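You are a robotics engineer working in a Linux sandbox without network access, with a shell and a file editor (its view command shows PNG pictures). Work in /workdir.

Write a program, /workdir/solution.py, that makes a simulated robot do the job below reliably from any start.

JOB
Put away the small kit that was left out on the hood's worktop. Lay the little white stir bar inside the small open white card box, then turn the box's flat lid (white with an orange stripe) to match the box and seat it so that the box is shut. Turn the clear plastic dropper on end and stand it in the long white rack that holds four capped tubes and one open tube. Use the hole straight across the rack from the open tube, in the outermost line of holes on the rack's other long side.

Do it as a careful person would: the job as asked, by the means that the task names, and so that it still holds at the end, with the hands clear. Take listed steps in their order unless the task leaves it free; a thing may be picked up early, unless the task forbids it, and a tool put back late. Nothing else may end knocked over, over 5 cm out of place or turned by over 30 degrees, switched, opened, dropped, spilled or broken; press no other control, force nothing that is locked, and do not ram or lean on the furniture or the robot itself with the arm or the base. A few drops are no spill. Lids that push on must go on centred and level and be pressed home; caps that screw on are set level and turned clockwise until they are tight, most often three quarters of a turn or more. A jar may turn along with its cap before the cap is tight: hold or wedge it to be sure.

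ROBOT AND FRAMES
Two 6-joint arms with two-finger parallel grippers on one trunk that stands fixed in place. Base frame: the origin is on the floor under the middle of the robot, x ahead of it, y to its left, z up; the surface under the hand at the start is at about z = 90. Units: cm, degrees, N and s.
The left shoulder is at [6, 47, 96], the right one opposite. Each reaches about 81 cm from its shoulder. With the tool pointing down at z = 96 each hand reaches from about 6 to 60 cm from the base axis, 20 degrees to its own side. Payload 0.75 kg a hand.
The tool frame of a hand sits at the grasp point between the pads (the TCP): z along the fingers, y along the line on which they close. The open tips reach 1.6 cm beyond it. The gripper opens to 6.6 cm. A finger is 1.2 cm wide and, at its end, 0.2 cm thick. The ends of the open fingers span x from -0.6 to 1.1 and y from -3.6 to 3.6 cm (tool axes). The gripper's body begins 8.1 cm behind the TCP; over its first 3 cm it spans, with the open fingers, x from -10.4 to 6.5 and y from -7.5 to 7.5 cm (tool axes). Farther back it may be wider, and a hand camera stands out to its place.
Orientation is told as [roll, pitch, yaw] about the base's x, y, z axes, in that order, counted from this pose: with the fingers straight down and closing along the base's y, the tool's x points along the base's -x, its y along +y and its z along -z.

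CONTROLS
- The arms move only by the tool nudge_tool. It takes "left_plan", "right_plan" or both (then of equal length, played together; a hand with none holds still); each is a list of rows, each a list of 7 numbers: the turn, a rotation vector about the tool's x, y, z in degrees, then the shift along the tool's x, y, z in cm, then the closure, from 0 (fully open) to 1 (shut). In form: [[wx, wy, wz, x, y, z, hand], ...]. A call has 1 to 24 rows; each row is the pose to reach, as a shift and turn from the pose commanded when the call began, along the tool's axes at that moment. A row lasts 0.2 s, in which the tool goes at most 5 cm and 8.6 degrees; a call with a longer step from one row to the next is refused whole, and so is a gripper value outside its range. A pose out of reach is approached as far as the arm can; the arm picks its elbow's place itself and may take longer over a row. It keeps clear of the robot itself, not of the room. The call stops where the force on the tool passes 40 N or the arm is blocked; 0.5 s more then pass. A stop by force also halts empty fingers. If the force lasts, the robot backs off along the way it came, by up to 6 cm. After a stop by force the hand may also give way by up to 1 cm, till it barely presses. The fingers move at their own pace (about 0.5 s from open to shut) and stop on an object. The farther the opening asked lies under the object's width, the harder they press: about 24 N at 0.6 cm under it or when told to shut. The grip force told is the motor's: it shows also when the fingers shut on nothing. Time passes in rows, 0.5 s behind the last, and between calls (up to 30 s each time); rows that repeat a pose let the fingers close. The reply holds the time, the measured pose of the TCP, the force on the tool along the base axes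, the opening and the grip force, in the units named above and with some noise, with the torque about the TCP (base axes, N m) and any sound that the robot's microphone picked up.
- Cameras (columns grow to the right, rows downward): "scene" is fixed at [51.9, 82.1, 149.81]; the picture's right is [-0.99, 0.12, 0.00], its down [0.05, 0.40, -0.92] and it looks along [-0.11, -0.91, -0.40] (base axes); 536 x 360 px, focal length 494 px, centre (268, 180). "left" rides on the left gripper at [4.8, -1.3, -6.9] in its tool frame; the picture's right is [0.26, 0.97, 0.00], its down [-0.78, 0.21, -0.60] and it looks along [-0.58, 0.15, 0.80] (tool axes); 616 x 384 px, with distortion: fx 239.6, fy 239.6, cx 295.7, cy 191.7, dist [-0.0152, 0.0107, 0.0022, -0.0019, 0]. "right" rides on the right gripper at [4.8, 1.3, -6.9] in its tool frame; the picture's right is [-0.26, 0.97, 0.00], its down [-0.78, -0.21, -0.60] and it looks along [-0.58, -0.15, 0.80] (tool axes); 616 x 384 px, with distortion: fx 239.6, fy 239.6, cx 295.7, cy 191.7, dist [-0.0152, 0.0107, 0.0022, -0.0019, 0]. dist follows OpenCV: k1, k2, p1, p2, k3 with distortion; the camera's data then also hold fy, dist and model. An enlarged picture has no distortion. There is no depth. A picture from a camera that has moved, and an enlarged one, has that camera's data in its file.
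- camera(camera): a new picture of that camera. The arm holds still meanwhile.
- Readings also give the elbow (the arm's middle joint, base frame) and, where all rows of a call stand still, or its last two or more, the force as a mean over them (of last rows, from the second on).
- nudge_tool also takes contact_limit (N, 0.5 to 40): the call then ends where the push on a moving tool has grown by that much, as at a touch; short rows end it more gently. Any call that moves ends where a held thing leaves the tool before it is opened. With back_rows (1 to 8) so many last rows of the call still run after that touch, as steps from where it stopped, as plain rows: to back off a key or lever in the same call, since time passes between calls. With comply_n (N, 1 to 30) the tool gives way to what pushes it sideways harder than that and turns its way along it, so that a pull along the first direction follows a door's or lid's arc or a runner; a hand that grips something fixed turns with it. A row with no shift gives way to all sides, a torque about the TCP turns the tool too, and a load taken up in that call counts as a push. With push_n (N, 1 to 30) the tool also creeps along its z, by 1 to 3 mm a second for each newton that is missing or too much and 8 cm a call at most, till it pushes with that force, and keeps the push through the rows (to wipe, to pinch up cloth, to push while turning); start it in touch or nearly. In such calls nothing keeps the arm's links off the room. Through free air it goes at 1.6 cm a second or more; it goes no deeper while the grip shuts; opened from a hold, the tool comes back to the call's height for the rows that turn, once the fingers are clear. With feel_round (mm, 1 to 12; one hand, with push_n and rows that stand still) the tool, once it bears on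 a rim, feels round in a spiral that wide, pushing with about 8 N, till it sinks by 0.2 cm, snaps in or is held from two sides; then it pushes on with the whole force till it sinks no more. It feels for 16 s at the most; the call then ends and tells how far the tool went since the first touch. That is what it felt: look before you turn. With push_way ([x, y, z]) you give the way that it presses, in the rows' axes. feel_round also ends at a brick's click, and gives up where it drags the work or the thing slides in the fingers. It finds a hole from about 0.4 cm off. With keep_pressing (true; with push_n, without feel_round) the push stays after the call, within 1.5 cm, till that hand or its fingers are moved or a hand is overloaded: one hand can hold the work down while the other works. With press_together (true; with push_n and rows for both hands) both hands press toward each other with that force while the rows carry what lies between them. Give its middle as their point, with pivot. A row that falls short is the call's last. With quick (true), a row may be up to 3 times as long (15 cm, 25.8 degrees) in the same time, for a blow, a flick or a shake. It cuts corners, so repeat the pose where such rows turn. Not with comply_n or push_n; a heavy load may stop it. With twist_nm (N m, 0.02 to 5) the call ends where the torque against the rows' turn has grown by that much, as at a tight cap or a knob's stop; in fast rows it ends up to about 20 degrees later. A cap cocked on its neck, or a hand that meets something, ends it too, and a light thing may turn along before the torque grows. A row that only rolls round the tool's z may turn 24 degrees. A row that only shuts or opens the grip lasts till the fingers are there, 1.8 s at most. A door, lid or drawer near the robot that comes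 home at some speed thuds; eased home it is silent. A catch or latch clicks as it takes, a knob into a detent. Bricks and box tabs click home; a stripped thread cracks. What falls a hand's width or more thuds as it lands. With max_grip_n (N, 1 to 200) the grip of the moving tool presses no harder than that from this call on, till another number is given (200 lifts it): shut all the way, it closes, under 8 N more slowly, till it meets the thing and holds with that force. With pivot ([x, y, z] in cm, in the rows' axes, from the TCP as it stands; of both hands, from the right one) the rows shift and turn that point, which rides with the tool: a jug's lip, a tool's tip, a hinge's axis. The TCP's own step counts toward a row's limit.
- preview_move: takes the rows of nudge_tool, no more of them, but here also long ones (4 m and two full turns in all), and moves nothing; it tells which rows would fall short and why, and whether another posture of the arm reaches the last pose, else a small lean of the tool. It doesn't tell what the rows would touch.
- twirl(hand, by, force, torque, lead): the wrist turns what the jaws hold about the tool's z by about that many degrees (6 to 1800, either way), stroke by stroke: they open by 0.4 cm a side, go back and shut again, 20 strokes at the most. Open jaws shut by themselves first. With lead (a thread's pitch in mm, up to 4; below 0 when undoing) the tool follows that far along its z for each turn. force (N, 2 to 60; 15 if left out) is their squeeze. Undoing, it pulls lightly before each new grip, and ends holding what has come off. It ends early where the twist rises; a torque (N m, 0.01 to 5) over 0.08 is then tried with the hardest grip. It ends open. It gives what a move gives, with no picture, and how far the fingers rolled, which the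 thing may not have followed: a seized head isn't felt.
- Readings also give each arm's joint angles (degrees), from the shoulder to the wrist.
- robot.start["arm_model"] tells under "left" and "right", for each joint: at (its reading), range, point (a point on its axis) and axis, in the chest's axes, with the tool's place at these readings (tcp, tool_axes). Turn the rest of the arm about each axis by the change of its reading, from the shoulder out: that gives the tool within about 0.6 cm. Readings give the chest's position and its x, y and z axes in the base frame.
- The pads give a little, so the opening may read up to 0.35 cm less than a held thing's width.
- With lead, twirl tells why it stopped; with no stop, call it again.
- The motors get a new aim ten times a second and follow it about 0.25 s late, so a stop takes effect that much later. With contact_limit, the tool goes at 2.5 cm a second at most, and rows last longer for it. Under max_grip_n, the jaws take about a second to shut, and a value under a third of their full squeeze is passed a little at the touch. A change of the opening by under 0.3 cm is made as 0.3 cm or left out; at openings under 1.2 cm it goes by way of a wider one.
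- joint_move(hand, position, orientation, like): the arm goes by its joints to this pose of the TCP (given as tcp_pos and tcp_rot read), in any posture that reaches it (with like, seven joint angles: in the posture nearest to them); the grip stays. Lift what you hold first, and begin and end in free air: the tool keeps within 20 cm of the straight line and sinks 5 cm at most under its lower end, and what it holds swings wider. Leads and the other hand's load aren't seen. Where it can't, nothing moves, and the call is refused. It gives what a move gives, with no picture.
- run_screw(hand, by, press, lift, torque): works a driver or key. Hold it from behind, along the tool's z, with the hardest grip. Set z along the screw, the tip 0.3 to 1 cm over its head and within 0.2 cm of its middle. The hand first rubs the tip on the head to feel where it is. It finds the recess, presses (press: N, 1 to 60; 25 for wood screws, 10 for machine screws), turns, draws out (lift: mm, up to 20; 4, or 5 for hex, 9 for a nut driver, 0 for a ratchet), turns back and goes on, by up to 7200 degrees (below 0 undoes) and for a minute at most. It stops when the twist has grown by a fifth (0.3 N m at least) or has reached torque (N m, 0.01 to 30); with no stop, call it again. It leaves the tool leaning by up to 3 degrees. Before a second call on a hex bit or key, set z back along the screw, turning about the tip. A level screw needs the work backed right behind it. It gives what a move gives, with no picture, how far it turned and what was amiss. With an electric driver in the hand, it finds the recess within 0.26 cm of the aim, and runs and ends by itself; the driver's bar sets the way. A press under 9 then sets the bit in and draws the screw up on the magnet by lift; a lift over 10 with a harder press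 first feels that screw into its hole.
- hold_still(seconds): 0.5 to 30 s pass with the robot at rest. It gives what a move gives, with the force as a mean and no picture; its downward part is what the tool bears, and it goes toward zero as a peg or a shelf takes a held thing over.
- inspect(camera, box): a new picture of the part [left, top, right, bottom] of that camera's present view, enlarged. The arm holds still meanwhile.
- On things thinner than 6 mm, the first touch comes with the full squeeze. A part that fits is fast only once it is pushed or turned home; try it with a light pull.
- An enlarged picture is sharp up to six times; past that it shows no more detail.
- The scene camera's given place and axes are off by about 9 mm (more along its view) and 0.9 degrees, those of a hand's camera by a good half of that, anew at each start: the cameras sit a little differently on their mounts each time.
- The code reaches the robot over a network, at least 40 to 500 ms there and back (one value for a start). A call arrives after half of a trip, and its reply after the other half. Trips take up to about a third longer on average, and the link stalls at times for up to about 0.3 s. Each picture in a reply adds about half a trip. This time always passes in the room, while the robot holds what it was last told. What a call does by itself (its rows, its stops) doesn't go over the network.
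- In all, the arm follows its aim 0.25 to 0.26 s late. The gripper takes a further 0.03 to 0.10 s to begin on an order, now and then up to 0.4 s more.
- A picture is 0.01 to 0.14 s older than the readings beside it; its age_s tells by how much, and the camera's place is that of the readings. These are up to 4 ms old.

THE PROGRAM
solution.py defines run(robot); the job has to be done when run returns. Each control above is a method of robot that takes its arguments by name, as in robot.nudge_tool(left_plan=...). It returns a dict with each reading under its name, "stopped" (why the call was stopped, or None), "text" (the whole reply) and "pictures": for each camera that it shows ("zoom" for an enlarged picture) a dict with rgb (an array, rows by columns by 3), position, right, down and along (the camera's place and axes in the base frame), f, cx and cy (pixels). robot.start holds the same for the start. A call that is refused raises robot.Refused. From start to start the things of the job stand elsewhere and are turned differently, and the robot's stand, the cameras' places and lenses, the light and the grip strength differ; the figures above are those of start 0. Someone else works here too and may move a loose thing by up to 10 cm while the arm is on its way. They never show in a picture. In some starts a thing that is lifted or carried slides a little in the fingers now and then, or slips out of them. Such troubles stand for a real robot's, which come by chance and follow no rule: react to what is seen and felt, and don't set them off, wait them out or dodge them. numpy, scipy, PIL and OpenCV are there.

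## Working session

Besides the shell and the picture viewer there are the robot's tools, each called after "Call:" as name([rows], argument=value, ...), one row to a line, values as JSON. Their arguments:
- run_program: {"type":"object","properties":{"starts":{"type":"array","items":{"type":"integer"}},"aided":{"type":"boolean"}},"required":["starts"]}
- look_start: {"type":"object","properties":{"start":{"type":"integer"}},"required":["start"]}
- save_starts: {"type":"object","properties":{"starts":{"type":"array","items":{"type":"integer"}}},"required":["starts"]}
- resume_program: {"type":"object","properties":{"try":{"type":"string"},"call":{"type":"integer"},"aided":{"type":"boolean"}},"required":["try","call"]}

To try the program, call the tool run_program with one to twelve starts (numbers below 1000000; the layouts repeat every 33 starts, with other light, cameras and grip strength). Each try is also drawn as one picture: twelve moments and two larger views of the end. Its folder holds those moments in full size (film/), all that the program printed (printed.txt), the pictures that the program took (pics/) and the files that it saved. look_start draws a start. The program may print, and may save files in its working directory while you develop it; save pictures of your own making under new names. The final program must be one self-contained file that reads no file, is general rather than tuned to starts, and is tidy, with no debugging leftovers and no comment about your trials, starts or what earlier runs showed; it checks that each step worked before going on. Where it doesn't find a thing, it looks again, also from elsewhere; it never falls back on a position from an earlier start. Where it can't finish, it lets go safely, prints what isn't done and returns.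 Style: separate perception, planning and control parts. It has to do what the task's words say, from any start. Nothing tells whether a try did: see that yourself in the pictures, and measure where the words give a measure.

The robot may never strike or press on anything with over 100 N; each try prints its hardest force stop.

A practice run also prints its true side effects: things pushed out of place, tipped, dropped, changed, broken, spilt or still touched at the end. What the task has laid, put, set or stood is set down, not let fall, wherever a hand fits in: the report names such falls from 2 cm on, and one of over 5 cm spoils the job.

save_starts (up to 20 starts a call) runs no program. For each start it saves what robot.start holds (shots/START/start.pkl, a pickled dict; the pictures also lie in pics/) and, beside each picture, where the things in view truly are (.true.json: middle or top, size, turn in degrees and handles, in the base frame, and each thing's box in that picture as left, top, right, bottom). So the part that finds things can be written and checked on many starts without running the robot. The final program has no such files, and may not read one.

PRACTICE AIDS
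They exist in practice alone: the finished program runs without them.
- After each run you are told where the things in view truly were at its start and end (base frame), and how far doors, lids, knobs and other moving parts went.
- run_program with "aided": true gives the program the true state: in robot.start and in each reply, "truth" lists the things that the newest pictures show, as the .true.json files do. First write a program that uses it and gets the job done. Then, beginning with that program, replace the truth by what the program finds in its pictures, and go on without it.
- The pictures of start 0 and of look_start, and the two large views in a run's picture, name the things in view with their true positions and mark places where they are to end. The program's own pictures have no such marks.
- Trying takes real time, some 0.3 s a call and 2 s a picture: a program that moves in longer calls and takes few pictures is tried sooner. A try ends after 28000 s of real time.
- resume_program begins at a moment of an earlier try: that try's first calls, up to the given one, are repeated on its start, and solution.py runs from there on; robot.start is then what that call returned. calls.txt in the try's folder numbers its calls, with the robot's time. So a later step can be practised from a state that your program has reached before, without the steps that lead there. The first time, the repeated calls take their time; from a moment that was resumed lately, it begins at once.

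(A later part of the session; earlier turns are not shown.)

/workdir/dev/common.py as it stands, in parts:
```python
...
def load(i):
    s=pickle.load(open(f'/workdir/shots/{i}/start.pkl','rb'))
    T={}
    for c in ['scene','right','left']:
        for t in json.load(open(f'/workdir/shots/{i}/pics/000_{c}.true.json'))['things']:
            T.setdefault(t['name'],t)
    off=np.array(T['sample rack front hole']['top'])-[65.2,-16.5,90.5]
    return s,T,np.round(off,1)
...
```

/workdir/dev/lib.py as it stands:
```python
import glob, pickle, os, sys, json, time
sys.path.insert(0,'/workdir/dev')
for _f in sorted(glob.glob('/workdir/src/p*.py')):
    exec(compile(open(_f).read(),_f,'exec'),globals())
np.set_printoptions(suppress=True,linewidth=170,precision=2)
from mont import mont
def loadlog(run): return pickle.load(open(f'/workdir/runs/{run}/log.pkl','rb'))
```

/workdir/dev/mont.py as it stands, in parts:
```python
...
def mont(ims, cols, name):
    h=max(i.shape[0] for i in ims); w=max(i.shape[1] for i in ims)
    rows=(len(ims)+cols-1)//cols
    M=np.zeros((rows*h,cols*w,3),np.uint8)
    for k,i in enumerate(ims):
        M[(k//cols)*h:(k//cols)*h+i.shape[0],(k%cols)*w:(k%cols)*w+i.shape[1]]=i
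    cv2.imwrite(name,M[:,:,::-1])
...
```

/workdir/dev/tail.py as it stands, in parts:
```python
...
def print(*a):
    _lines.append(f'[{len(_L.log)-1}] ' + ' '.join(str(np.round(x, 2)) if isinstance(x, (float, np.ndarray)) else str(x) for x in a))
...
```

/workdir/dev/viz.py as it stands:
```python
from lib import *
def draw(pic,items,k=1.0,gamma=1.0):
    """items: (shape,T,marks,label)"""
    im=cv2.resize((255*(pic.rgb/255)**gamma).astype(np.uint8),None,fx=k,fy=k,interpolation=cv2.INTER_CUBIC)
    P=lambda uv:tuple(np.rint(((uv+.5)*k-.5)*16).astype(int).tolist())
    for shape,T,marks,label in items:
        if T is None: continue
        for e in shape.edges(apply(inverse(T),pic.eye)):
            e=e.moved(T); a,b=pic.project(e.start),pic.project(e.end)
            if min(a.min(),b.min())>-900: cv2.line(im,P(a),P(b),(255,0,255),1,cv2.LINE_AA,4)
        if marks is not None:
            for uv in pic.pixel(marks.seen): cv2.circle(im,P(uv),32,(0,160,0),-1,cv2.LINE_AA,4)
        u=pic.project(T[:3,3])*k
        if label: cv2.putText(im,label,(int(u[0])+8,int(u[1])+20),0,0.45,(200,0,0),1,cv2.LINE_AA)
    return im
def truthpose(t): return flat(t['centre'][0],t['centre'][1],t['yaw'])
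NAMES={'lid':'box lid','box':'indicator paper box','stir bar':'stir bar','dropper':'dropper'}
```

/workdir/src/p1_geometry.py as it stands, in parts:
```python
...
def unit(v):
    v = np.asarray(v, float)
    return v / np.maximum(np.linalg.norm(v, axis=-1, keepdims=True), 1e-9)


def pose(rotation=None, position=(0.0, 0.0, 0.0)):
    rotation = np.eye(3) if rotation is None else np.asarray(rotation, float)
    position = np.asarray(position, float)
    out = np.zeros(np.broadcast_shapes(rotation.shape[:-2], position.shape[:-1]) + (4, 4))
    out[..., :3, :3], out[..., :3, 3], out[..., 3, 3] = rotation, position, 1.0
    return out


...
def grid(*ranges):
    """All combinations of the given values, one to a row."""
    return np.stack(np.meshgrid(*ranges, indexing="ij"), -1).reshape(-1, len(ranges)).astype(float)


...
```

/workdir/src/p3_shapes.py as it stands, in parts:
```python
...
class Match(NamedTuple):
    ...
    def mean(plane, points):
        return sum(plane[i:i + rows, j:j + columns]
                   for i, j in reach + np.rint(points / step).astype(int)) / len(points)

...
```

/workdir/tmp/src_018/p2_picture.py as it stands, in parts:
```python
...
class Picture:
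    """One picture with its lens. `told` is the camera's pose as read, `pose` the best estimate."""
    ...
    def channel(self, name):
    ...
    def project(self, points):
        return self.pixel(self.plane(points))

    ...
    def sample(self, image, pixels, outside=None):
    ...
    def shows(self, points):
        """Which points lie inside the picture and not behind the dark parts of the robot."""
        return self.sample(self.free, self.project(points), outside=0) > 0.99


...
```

View /workdir/tmp/a.png

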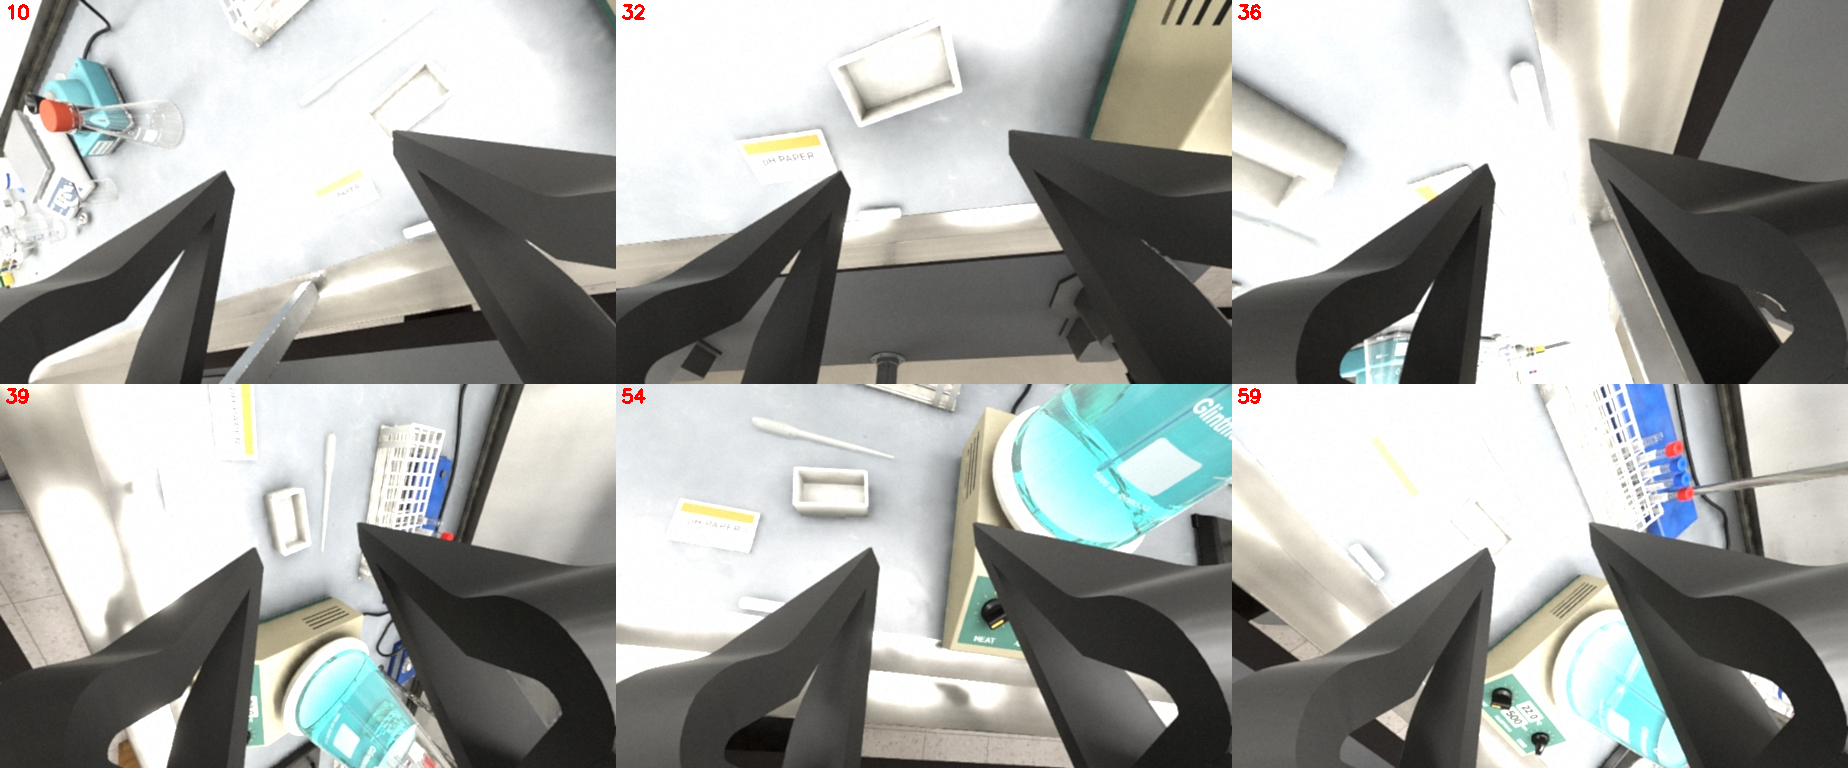

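```bash
cd /workdir && cat > dev/t26.py <<'EOF'
from viz import *
ims=[]
for run in ['019_start6','019_start22','019_start19','018_start3']:
    L=loadlog(run); acc=np.zeros((60,60)); cnt=acc.copy()
    for n,k,r in L:
        if n!='camera' or k['camera']=='scene': continue
        p=Picture(r['pictures'][k['camera']]); t=[x for x in L[0][2]['truth'] if x['name']=='large flask'][0]['centre']
        pts=grid(np.arange(t[0]-12,t[0]+12,.5),np.arange(t[1]+10,t[1]+42,.5),[90]); ok=p.shows(pts); pts=pts[ok]
        if not len(pts): continue
        v=p.sample(p.channel('bright'),p.project(pts)); d=unit(pts-p.eye); ij=((d[:,:2]+1)*29.99).astype(int)
        np.add.at(acc,(ij[:,0],ij[:,1]),v); np.add.at(cnt,(ij[:,0],ij[:,1]),1)
    m=acc/np.maximum(cnt,1); print(run,np.percentile(m[cnt>5],[5,50,95]))
    im=cv2.applyColorMap(np.clip((m-100)*255/155,0,255).astype(np.uint8),cv2.COLORMAP_JET)[::-1,::-1,::-1]; ims.append(cv2.resize(im,None,fx=4,fy=4,interpolation=0))
mont(ims,4,'/workdir/tmp/a.png')
out=[]
for d in sorted(glob.glob('/workdir/runs/01[589]_start*')):
    try: L=pickle.load(open(d+'/log.pkl','rb'))
    except Exception: continue
    f=[(r['pictures'][k['camera']]['rgb'].min(2)>=250).mean() for n,k,r in L if n=='camera' and k['camera']!='scene']
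    z=[(r['pictures']['zoom']['rgb'].min(2)>=250).mean() for n,k,r in L if n=='inspect']
    out.append(f"{d.split('start')[1]}:{np.median(f):.2f}/{max(f):.2f}/{np.median(z):.2f}")
print(*out)
EOF
cd dev; python t26.py
```

```text
019_start6 [218.64 242.11 254.27]
019_start22 [142.45 191.66 224.78]
019_start19 [152.44 197.31 232.08]
018_start3 [124.23 154.91 181.8 ]
14:0.00/0.05/0.00 16:0.00/0.04/0.00 25:0.01/0.06/0.01 4:0.00/0.05/0.00 0:0.00/0.05/0.00 10:0.00/0.01/0.00 11:0.01/0.05/0.00 16:0.00/0.04/0.00 2:0.00/0.05/0.00 25:0.02/0.06/0.03 3:0.00/0.06/0.00 5:0.01/0.07/0.00 7:0.01/0.06/0.01 9:0.00/0.06/0.00 12:0.02/0.08/0.02 13:0.03/0.07/0.03 15:0.00/0.01/0.00 17:0.02/0.11/0.00 18:0.00/0.03/0.01 19:0.04/0.18/0.02 20:0.00/0.03/0.00 21:0.00/0.00/0.00 22:0.03/0.10/0.02 23:0.00/0.05/0.00 6:0.20/0.42/0.14 8:0.00/0.08/0.00
```

View /workdir/tmp/a.png

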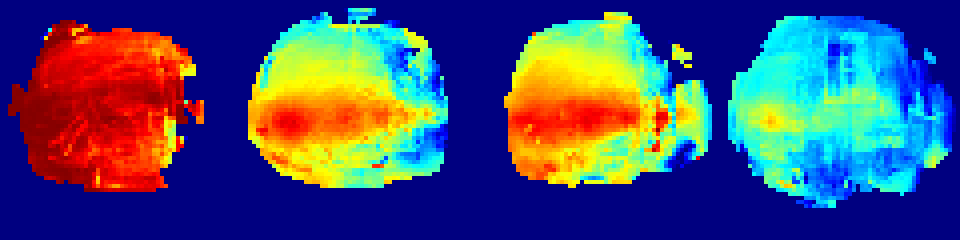

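```bash
cd /workdir && cat > dev/t27.py <<'EOF'
from viz import *
for run in ['019_start6','019_start19']:
    L=loadlog(run); rows=[]
    for i,(n,k,r) in enumerate(L):
        if n!='camera' or k['camera']=='scene': continue
        p=Picture(r['pictures'][k['camera']]); t=[x for x in L[0][2]['truth'] if x['name']=='large flask'][0]['centre']
        pts=grid(np.arange(t[0]-10,t[0]+12,.5),np.arange(t[1]+12,t[1]+42,.5),[90]); pts=pts[p.shows(pts)]
        d=unit(pts-p.eye); v=p.sample(p.channel('bright'),p.project(pts)) if len(pts) else 0
        sel=(d[:,0]>0.3)&(d[:,0]<0.6)&(abs(d[:,1])<0.5)
        if sel.sum()<30: continue
        lin=(p.rgb/255)**2.2
        rows.append((i,np.median(v[sel]),p.rgb.mean(),255*lin.mean()**(1/2.2),p.rgb[96:288,154:462].mean(),np.median(p.rgb),p.eye[2]))
    a=np.array(rows); print(run,len(a),'worktop pct',np.percentile(a[:,1],[0,25,50,75,100]),'corr',np.corrcoef(a.T)[1])
    if run.endswith('t6'): print(a[:14].round(0))
EOF
cd dev; python t27.py
```

```text
019_start6 35 worktop pct [215.55 234.5  247.49 253.24 254.52] corr [0.09 1.   0.23 0.31 0.46 0.07 0.04]
[[  5. 254. 159. 184. 179. 181. 113.]
 [  7. 216. 166. 188. 164. 202. 120.]
 [ 10. 252. 174. 195. 208. 209. 118.]
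 [ 13. 248. 167. 187. 172. 188. 120.]
 [ 19. 247. 164. 186. 176. 190. 115.]
 [ 25. 226. 158. 181. 172. 185. 113.]
 [ 28. 231. 184. 203. 193. 227. 107.]
 [ 36. 253. 159. 186. 172. 183. 101.]
 [ 39. 248. 159. 183. 159. 184. 116.]
 [ 43. 239. 141. 170. 143. 106. 115.]
 [ 46. 251. 156. 183. 157. 187. 119.]
 [ 48. 250. 154. 182. 171. 180. 117.]
 [ 50. 229. 162. 189. 152. 211. 116.]
 [ 54. 225. 162. 183. 158. 185. 115.]]
019_start19 57 worktop pct [168.53 190.98 197.2  202.78 224.81] corr [0.03 1.   0.45 0.46 0.37 0.14 0.16]
```

```bash
cd /workdir && cat > dev/t27.py <<'EOF'
from viz import *
for run in ['019_start6','019_start19','019_start22']:
    L=loadlog(run); rows=[]; w=6.6
    for i,(n,k,r) in enumerate(L):
        w=r.get('right_width',w)
        if n!='camera' or k['camera']=='scene': continue
        p=Picture(r['pictures'][k['camera']]); t=[x for x in L[0][2]['truth'] if x['name']=='large flask'][0]['centre']
        pts=grid(np.arange(t[0]-10,t[0]+12,1),np.arange(t[1]+12,t[1]+42,1),[90]); pts=pts[p.shows(pts)]
        if len(pts)<30: continue
        d=unit(pts-p.eye); v=p.sample(p.channel('bright'),p.project(pts))
        rows.append(np.c_[v,np.exp(-(d[:,0]/0.25)**2),d[:,0],d[:,1],np.tile([p.pose[0,2],p.pose[1,2],w/6.6,p.eye[0]/10,1],(len(v),1))])
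    a=np.concatenate(rows); c=np.linalg.lstsq(a[:,1:],a[:,0],rcond=None)[0]; print(run,'band dx dy ax ay w ex',c,np.std(a[:,0]),np.std(a[:,0]-a[:,1:]@c))
EOF
cd dev; python t27.py
```

```text
019_start6 band dx dy ax ay w ex [  9.62   2.97  14.73  -4.12  -3.   -12.97   1.7  236.93] 21.529525765340946 20.49694473959931
019_start19 band dx dy ax ay w ex [ 33.11   8.52  20.4   -9.78  -1.03  -6.47   5.2  170.1 ] 24.384340674228696 18.76102809981126
019_start22 band dx dy ax ay w ex [ 32.05  10.41  27.63  -6.57 -15.67 -11.43  15.17 128.44] 27.652553788564145 19.534904964399175
```

```bash
cd /workdir; wc -l src/*.py dev/*.py; ls runs | tail -30
```

```text
    11 src/p0_head.py
   149 src/p1_geometry.py
   234 src/p2_picture.py
   489 src/p3_shapes.py
   251 src/p4_world.py
   404 src/p5_planning.py
   191 src/p6_control.py
   364 src/p7_job.py
     8 dev/an1.py
    56 dev/an2.py
     4 dev/an3.py
    10 dev/an4.py
     7 dev/an5.py
     5 dev/build.py
    25 dev/common.py
     5 dev/devrun.py
     5 dev/ed.py
    26 dev/exp_head.py
    18 dev/fing.py
    71 dev/fing2.py
    21 dev/geo1.py
    27 dev/hand.py
    47 dev/kin0.py
     7 dev/lib.py
    11 dev/lp.py
    17 dev/map.py
    10 dev/mm.py
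     2 dev/model.py
    19 dev/mont.py
    26 dev/ovl.py
    18 dev/rep.py
    31 dev/replay.py
    51 dev/rob.py
    32 dev/scenecal.py
    90 dev/sfm.py
    15 dev/summ.py
    12 dev/t1.py
    21 dev/t10.py
    10 dev/t11.py
     7 dev/t12.py
    20 dev/t13.py
    17 dev/t14.py
    25 dev/t15.py
    13 dev/t16.py
    12 dev/t17.py
    11 dev/t18.py
    11 dev/t19.py
    37 dev/t2.py
    11 dev/t20.py
    15 dev/t21.py
    17 dev/t22.py
     8 dev/t23.py
    12 dev/t24.py
     7 dev/t25.py
    22 dev/t26.py
    12 dev/t27.py
    40 dev/t3.py
    33 dev/t4.py
    31 dev/t5.py
    26 dev/t6.py
    32 dev/t7.py
    10 dev/t8.py
    11 dev/t9.py
    17 dev/tab.py
    41 dev/tail.py
    11 dev/tip.py
    12 dev/tr.py
     6 dev/v1.py
    17 dev/viz.py
  3344 total
015_start4
016_start16
017_start14
018_start0
018_start10
018_start11
018_start16
018_start2
018_start25
018_start3
018_start5
018_start7
018_start9
019_start12
019_start13
019_start15
019_start17
019_start18
019_start19
019_start20
019_start21
019_start22
019_start23
019_start6
019_start8
020_start21
021_start21
022_start21
023_start20
024_start19
```

```bash
cd /workdir; cat src/p0*.py src/p1*.py src/p2*.py
```

```text
import copy
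from typing import NamedTuple

import cv2
import numpy as np
from scipy.sparse.csgraph import dijkstra
from scipy.spatial.transform import Rotation


class Trouble(Exception):
    """A step did not go as planned."""
# ----------------------------------------------------------------------------------------------
# Geometry (cm and degrees; poses are 4 x 4 matrices, and most functions take stacks of them)
# ----------------------------------------------------------------------------------------------

X, Y, UP = np.eye(3)
TABLE = 90.0
DOWN = np.diag([-1.0, 1.0, -1.0])       # the tool's axes with the fingers straight down
TIPS = np.array([0.3, 0.0, 1.6])        # the point between the fingertips, in the tool's frame
FULL_OPENING = 6.6


def unit(v):
    v = np.asarray(v, float)
    return v / np.maximum(np.linalg.norm(v, axis=-1, keepdims=True), 1e-9)


def pose(rotation=None, position=(0.0, 0.0, 0.0)):
    rotation = np.eye(3) if rotation is None else np.asarray(rotation, float)
    position = np.asarray(position, float)
    out = np.zeros(np.broadcast_shapes(rotation.shape[:-2], position.shape[:-1]) + (4, 4))
    out[..., :3, :3], out[..., :3, 3], out[..., 3, 3] = rotation, position, 1.0
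    return out


def turn(axis, angle):
    """Rotation about the x (0), y (1) or z (2) axis."""
    angle = np.radians(angle)
    out = np.zeros(np.shape(angle) + (3, 3))
    i, j = (axis + 1) % 3, (axis + 2) % 3
    out[..., axis, axis] = 1.0
    out[..., i, i] = out[..., j, j] = np.cos(angle)
    out[..., j, i] = np.sin(angle)
    out[..., i, j] = -np.sin(angle)
    return out


def from_rotvec(vector):
    vector = np.asarray(vector, float)
    matrices = Rotation.from_rotvec(np.radians(vector).reshape(-1, 3)).as_matrix()
    return matrices.reshape(vector.shape[:-1] + (3, 3))


def to_rotvec(rotation):
    vectors = Rotation.from_matrix(np.reshape(rotation, (-1, 3, 3))).as_rotvec()
    return np.degrees(vectors).reshape(np.shape(rotation)[:-2] + (3,))


def inverse(T):
    back = np.swapaxes(T[..., :3, :3], -1, -2)
    return pose(back, -(back @ T[..., :3, 3:])[..., 0])


def apply(T, points):
    return np.asarray(points, float) @ np.swapaxes(T[..., :3, :3], -1, -2) + (
        T[..., None, :3, 3] if T.ndim > 2 else T[:3, 3])


def displaced(T, twist):
    """T shifted by twist[:3] and turned about its own origin by twist[3:], in base axes."""
    twist = np.asarray(twist, float)
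    return pose(from_rotvec(twist[..., 3:]) @ T[..., :3, :3], T[..., :3, 3] + twist[..., :3])


def shifted(T, shift):
    return pose(T[..., :3, :3], T[..., :3, 3] + shift)


def difference(A, B):
    """The twist that displaces B to A."""
    rotation = A[..., :3, :3] @ np.swapaxes(B[..., :3, :3], -1, -2)
    return np.concatenate([A[..., :3, 3] - B[..., :3, 3], to_rotvec(rotation)], -1)


def heading(vector):
    return np.degrees(np.arctan2(vector[..., 1], vector[..., 0]))


def wrap(angle, period=360.0):
    return (angle + period / 2) % period - period / 2


def grid(*ranges):
    """All combinations of the given values, one to a row."""
    return np.stack(np.meshgrid(*ranges, indexing="ij"), -1).reshape(-1, len(ranges)).astype(float)


class Kinematics:
    """One arm: waist, shoulder, elbow and a spherical wrist, with the right arm's signs."""

    JOINTS = [0, 1, 3, 4, 5, 6]

    def __init__(self, start, side):
        model = start["arm_model"][side]
        at, point, axis, limits = (np.array(model[key], float)[self.JOINTS]
                                   for key in ("at", "point", "axis", "range"))
        upper, fore, hand = point[2] - point[1], point[4] - point[2], model["tcp"] - point[4]
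        self.side = side
        self.shoulder = point[1] + np.round(start["chest position"], 1)
        self.lengths = np.linalg.norm([upper, fore, hand], axis=1)
        self.signs = np.sign([axis[0, 2], 1, 1, axis[3] @ fore, 1, axis[5] @ hand])
        self.limits = np.sort(limits * self.signs[:, None], axis=1)
        outward = turn(2, at[0] * self.signs[0])[:, 0]
        self.crank = np.degrees(np.arctan2(upper @ outward, upper[2])) - at[1]

    def joints(self, reading):
        return np.array(reading[self.side + "_joint angles"], float)[self.JOINTS] * self.signs

    def chain(self, q):
        """The elbow's place, the forearm's pose at the wrist, and the tool's pose."""
        q = np.asarray(q, float)
        waist = turn(2, q[..., 0])
        elbow = self.shoulder + self.lengths[0] * (waist @ turn(1, q[..., 1] + self.crank))[..., 2]
        fore = waist @ turn(1, q[..., 1] + q[..., 2]) @ turn(2, q[..., 3])
        wrist = elbow + self.lengths[1] * fore[..., 2]
        tool = fore @ turn(1, q[..., 4]) @ turn(2, q[..., 5])
        return elbow, pose(fore, wrist), pose(tool, wrist + self.lengths[2] * tool[..., 2])

    def forward(self, q):
        return self.chain(q)[2]

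    def solve(self, T, flip=False):
        """Joint angles, elbow up, for tool poses; NaN where they are out of reach."""
        upper, fore, hand = self.lengths
        wrist = T[..., :3, 3] - hand * T[..., :3, 2] - self.shoulder
        cosine = ((wrist ** 2).sum(-1) - upper ** 2 - fore ** 2) / (2 * upper * fore)
        bend = np.arccos(np.where(abs(cosine) < 1, cosine, np.nan))
        lean = (np.arctan2(np.hypot(wrist[..., 0], wrist[..., 1]), wrist[..., 2])
                - np.arctan2(fore * np.sin(bend), upper + fore * np.cos(bend)))
        q = [heading(wrist), np.degrees(lean) - self.crank, np.degrees(bend) + self.crank]
        M = np.swapaxes(turn(2, q[0]) @ turn(1, q[1] + q[2]), -1, -2) @ T[..., :3, :3]
        s = -1.0 if flip else 1.0
        q += [np.degrees(np.arctan2(s * M[..., 1, 2], s * M[..., 0, 2])),
              s * np.degrees(np.arccos(np.clip(M[..., 2, 2], -1, 1))),
              np.degrees(np.arctan2(s * M[..., 2, 1], -s * M[..., 2, 0]))]
        return np.stack(q, -1)

    def gravity(self, q):
        """The links' weight as a torque on each joint (N m, roughly)."""
        elbow, fore, tool = self.chain(q)
        wrist = fore[..., :3, 3]
        side = turn(2, np.asarray(q)[..., 0])[..., 1]
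        weights = [(8.0, (self.shoulder + elbow) / 2), (7.5, (elbow + wrist) / 2),
                   (9.0, (wrist + tool[..., :3, 3]) / 2)]
        joints = [(self.shoulder, side, 0), (elbow, side, 1),
                  (wrist, fore[..., :3, 2], 2), (wrist, fore[..., :3, 1], 2)]
        torques = [sum((np.cross(at - origin, -w * UP) * axis).sum(-1) for w, at in weights[first:])
                   for origin, axis, first in joints]
        none = np.zeros_like(torques[0])
        return np.stack([none, *torques, none], -1) / 100
# ----------------------------------------------------------------------------------------------
# Perception 1: pictures, and straight edges in them
# ----------------------------------------------------------------------------------------------

NOWHERE = -3e4


class Picture:
    """One picture with its lens. `told` is the camera's pose as read, `pose` the best estimate."""

    def __init__(self, data):
        self.rgb = data["rgb"].astype(np.float32)
        self.height, self.width = self.rgb.shape[:2]
        self.focal = np.array([data["f"], data.get("fy", data["f"])], float)
        self.centre = np.array([data["cx"], data["cy"]], float) - 0.5
        self.distortion = np.array(data.get("dist", np.zeros(5)), float)
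        axes = np.stack([data["right"], data["down"], data["along"]], 1)
        self.told = pose(Rotation.from_matrix(axes).as_matrix(), data["position"])
        self.pose = self.told
        self.view = None
        self.channels = {}
        dark = self.channel("bright") < 0.4 * np.percentile(self.channel("bright"), 80)
        dark = (dark & (np.ptp(self.rgb, axis=2) < 40)).astype(np.uint8)
        dark = cv2.morphologyEx(dark, cv2.MORPH_OPEN, np.ones((5, 5)))
        self.free = 1.0 - cv2.dilate(dark, np.ones((5, 5))).astype(np.float32)

    def without(self, clouds):
        """A copy in which the outlines of these point clouds count as hidden."""
        other = copy.copy(self)
        other.free = self.free.copy()
        for cloud in clouds:
            pixels = self.project(cloud)
            pixels = pixels[pixels[:, 0] > NOWHERE]
            if len(pixels) > 2:
                cv2.fillConvexPoly(other.free, cv2.convexHull(np.rint(pixels).astype(np.int32)), 0)
        return other

    @property
    def eye(self):
        return self.pose[:3, 3]

    def channel(self, name):
        if name not in self.channels:
            r, g, b = cv2.split(cv2.GaussianBlur(self.rgb, (0, 0), 0.7))
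            self.channels[name] = {
                "bright": lambda: (r + g + b) / 3,
                "warm": lambda: (r + g) / 2 - b,
                "pale": lambda: (r + g + b) / 3 + 2 * ((r + g) / 2 - b),
                "orange": lambda: np.minimum(r - b, 2.5 * (g - b)),
                "red": lambda: r - np.maximum(g, b),
                "blue": lambda: b - np.maximum(r, g),
                "cyan": lambda: np.minimum(g, b) - r,
            }[name]()
        return self.channels[name]

    def plane(self, points):
        """Points of the room on the camera's ideal image plane."""
        local = (np.asarray(points, float) - self.eye) @ self.pose[:3, :3]
        return local[..., :2] / np.where(local[..., 2:] > 0.5, local[..., 2:], np.nan)

    def pixel(self, plane):
        k1, k2, p1, p2, k3 = self.distortion
        x, y = plane[..., 0], plane[..., 1]
        r2 = x * x + y * y
        gain = 1 + r2 * (k1 + r2 * (k2 + r2 * k3))
        bent = np.stack([x * gain + 2 * p1 * x * y + p2 * (r2 + 2 * x * x),
                         y * gain + p1 * (r2 + 2 * y * y) + 2 * p2 * x * y], -1)
        return np.where(r2[..., None] < 6, bent * self.focal + self.centre, NOWHERE)

    def unbend(self, pixels):
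        lens = np.array([[self.focal[0], 0, self.centre[0]], [0, self.focal[1], self.centre[1]],
                         [0, 0, 1]])
        pixels = np.asarray(pixels, float)
        return cv2.undistortPoints(pixels.reshape(-1, 1, 2), lens,
                                   self.distortion).reshape(pixels.shape)

    def project(self, points):
        return self.pixel(self.plane(points))

    def rays(self, plane):
        return unit(np.concatenate([plane, np.ones_like(plane[..., :1])], -1) @ self.pose[:3, :3].T)

    def at_height(self, pixels, height):
        """Where the pixels' rays meet a level plane; NaN for those that do not go down."""
        rays = self.rays(self.unbend(pixels))
        fall = np.where(rays[..., 2:] < -0.05, rays[..., 2:], np.nan)
        return self.eye + rays * (height - self.eye[2]) / fall

    def scale(self, points):
        """Pixels to the cm at these points."""
        depth = (np.asarray(points, float) - self.eye) @ self.pose[:3, 2]
        return self.focal[0] / np.maximum(depth, 0.5)

    def sample(self, image, pixels, outside=None):
        flat = np.reshape(pixels, (-1, 2)).astype(np.float32)
        count = len(flat)
        flat = np.resize(flat, (-(-count // 1024), 1024, 2))
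        border = cv2.BORDER_REPLICATE if outside is None else cv2.BORDER_CONSTANT
        values = cv2.remap(image, flat, None, cv2.INTER_LINEAR, borderMode=border,
                           borderValue=outside or 0)
        return values.ravel()[:count].reshape(np.shape(pixels)[:-1])

    def shows(self, points):
        """Which points lie inside the picture and not behind the dark parts of the robot."""
        return self.sample(self.free, self.project(points), outside=0) > 0.99


class Edge(NamedTuple):
    """A straight edge of a model: the channel falls from `inside` of it to `outside`."""
    start: np.ndarray
    end: np.ndarray
    outward: np.ndarray
    channel: str = "bright"
    slack: float = 0.02
    ridge: float = 0.0
    reach: float = 1.0

    def moved(self, T):
        return self._replace(start=apply(T, self.start), end=apply(T, self.end),
                             outward=T[:3, :3] @ self.outward)


class Marks(NamedTuple):
    """Measurements: each point is seen on the image line through `seen` across `normal`."""
    points: np.ndarray
    seen: np.ndarray
    normal: np.ndarray
    sigma: np.ndarray

    @staticmethod
    def join(parts):
        empty = Marks(np.zeros((0, 3)), np.zeros((0, 2)), np.zeros((0, 2)), np.zeros(0))
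        return Marks(*map(np.concatenate, zip(empty, *parts)))

    def moved(self, T):
        return self._replace(points=apply(T, self.points))

    def residuals(self, camera, T):
        """Misfit in sigmas, and its derivative by a twist of the thing about its origin."""
        world = apply(T, self.points)
        local = (world - camera[:3, 3]) @ camera[:3, :3]
        plane = local[:, :2] / local[:, 2:]
        slope = np.c_[self.normal, -(self.normal * plane).sum(1)] / local[:, 2:]
        slope = slope @ camera[:3, :3].T / self.sigma[:, None]
        misfit = ((plane - self.seen) * self.normal).sum(1) / self.sigma
        return misfit, np.c_[slope, np.radians(np.cross(world - T[:3, 3], slope))]


def edge_samples(picture, edge, count):
    """Points along an edge, their places on the image plane, and its outward normal there."""
    points = edge.start + np.linspace(0.06, 0.94, count)[:, None] * (edge.end - edge.start)
    plane = picture.plane(points)
    along = unit(plane[-1] - plane[0])
    normal = np.array([along[1], -along[0]])
    middle = points[count // 2]
    outward = picture.plane(middle + 0.05 * edge.outward) - picture.plane(middle)
    return points, plane, normal * (1.0 if normal @ outward >= 0 else -1.0)


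def measure_edge(picture, edge, reach, masked=True):
    """Find an edge within `reach` pixels of where it is expected: (Marks, contrast) or None."""
    count, step, focal = 24, 0.5, picture.focal[0]
    points, plane, normal = edge_samples(picture, edge, count)
    if not np.isfinite(plane).all() or np.linalg.norm(plane[-1] - plane[0]) * focal < 1:
        return None
    scale = picture.scale(points).mean()
    arm = max(2, round(edge.ridge * scale / step)) if edge.ridge else 2
    span = int(np.ceil(reach / step)) + 1
    offsets = np.arange(-span - arm, span + arm + 1) * step
    across = plane[:, None] + offsets[:, None] / focal * normal
    spacing = (plane[1] - plane[0]) / 3
    pixels = picture.pixel(across + np.arange(-1, 2)[:, None, None, None] * spacing)
    profile = picture.sample(picture.channel(edge.channel), pixels).mean(0)
    before, here, after = profile[:, :-2 * arm], profile[:, arm:-arm], profile[:, 2 * arm:]
    response = here - (before + after) / 2 if edge.ridge else before - after
    mask = picture.free if masked else np.ones_like(picture.free)
    usable = picture.sample(mask, pixels[1][:, arm:-arm], outside=0) > 0.99
    if usable.any(1).sum() < 6:
        return None
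    response = np.where(usable, response, 0.0)

    # The line with the most support, then each sample's own peak beside that line.
    where = np.linspace(0, 1, count)
    ends = grid(np.arange(1, 2 * span), np.arange(1, 2 * span))
    ends = ends[abs(ends[:, 0] - ends[:, 1]) <= max(4, span)]
    lines = np.rint(ends[:, :1] + (ends[:, 1:] - ends[:, :1]) * where).astype(int)
    support = np.sqrt(np.maximum(response, 0))[np.arange(count), lines].sum(1)
    line = lines[np.argmax(support * (1 - 0.15 * ((ends - span) ** 2).mean(1) / span ** 2))]
    rows = np.arange(count)[:, None]
    near = np.clip(line[:, None] + np.arange(-2, 3), 1, 2 * span - 1)
    peak = near[rows[:, 0], response[rows, near].argmax(1)]
    low, top, high = response[rows, peak[:, None] + np.arange(-1, 2)].T
    good = usable[rows, peak[:, None] + np.arange(-1, 2)].all(1)
    good &= (top >= np.maximum(low, high)) & (top > 1.5)
    if good.sum() < 6:
        return None
    good &= top > 0.3 * np.median(top[good])
    found = (peak - span + 0.5 * (low - high) / np.minimum(low - 2 * top + high, -1e-3)) * step
    basis = np.c_[np.ones(count), (plane - plane[0]) @ unit(plane[-1] - plane[0]) * focal]
    for limit in (1.0, 0.7, 0.7):
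        if good.sum() < max(6, 0.45 * usable.any(1).sum()):
            return None
        fitted = basis @ np.linalg.lstsq(basis[good], found[good], rcond=None)[0]
        good &= abs(found - fitted) < limit
    if good.sum() < 5:
        return None
    kept = np.flatnonzero(good)
    kept = kept[[len(kept) // 8, -1 - len(kept) // 8]]
    scatter = np.std((found - fitted)[good])
    sigma = np.hypot(np.hypot(0.12, 0.5 * scatter), edge.slack * scale) / focal
    marks = Marks(points[kept], plane[kept] + fitted[kept, None] / focal * normal,
                  np.tile(normal, (2, 1)), np.full(2, sigma))
    return marks, float(np.median(top[good]))


def blobs(picture, channel, level, least):
    """Connected patches of a colour, each as an array of pixels."""
    mask = (picture.channel(channel) > level).astype(np.uint8)
    count, labels, stats, _ = cv2.connectedComponentsWithStats(mask)
    return [np.argwhere(labels == i)[:, ::-1].astype(float)
            for i in range(1, count) if stats[i, cv2.CC_STAT_AREA] >= least]


def fit_pose(marks, camera, T, sigma, axes=np.eye(3)):
    """The pose near T that suits the marks; `sigma` says how free it is along and about `axes`."""
    freedom = np.kron(np.eye(2), axes) * np.asarray(sigma, float)
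    x = np.zeros(6)
    for soft in (20.0, 8.0, 3.0, 2.0, 2.0):
        misfit, slope = marks.residuals(camera, displaced(T, freedom @ x))
        slope = slope @ freedom
        weight = 1 / (1 + (misfit / soft) ** 2)
        x -= np.linalg.solve(slope.T @ (slope * weight[:, None]) + np.eye(6),
                             slope.T @ (misfit * weight) + x)
    return displaced(T, freedom @ x)
```

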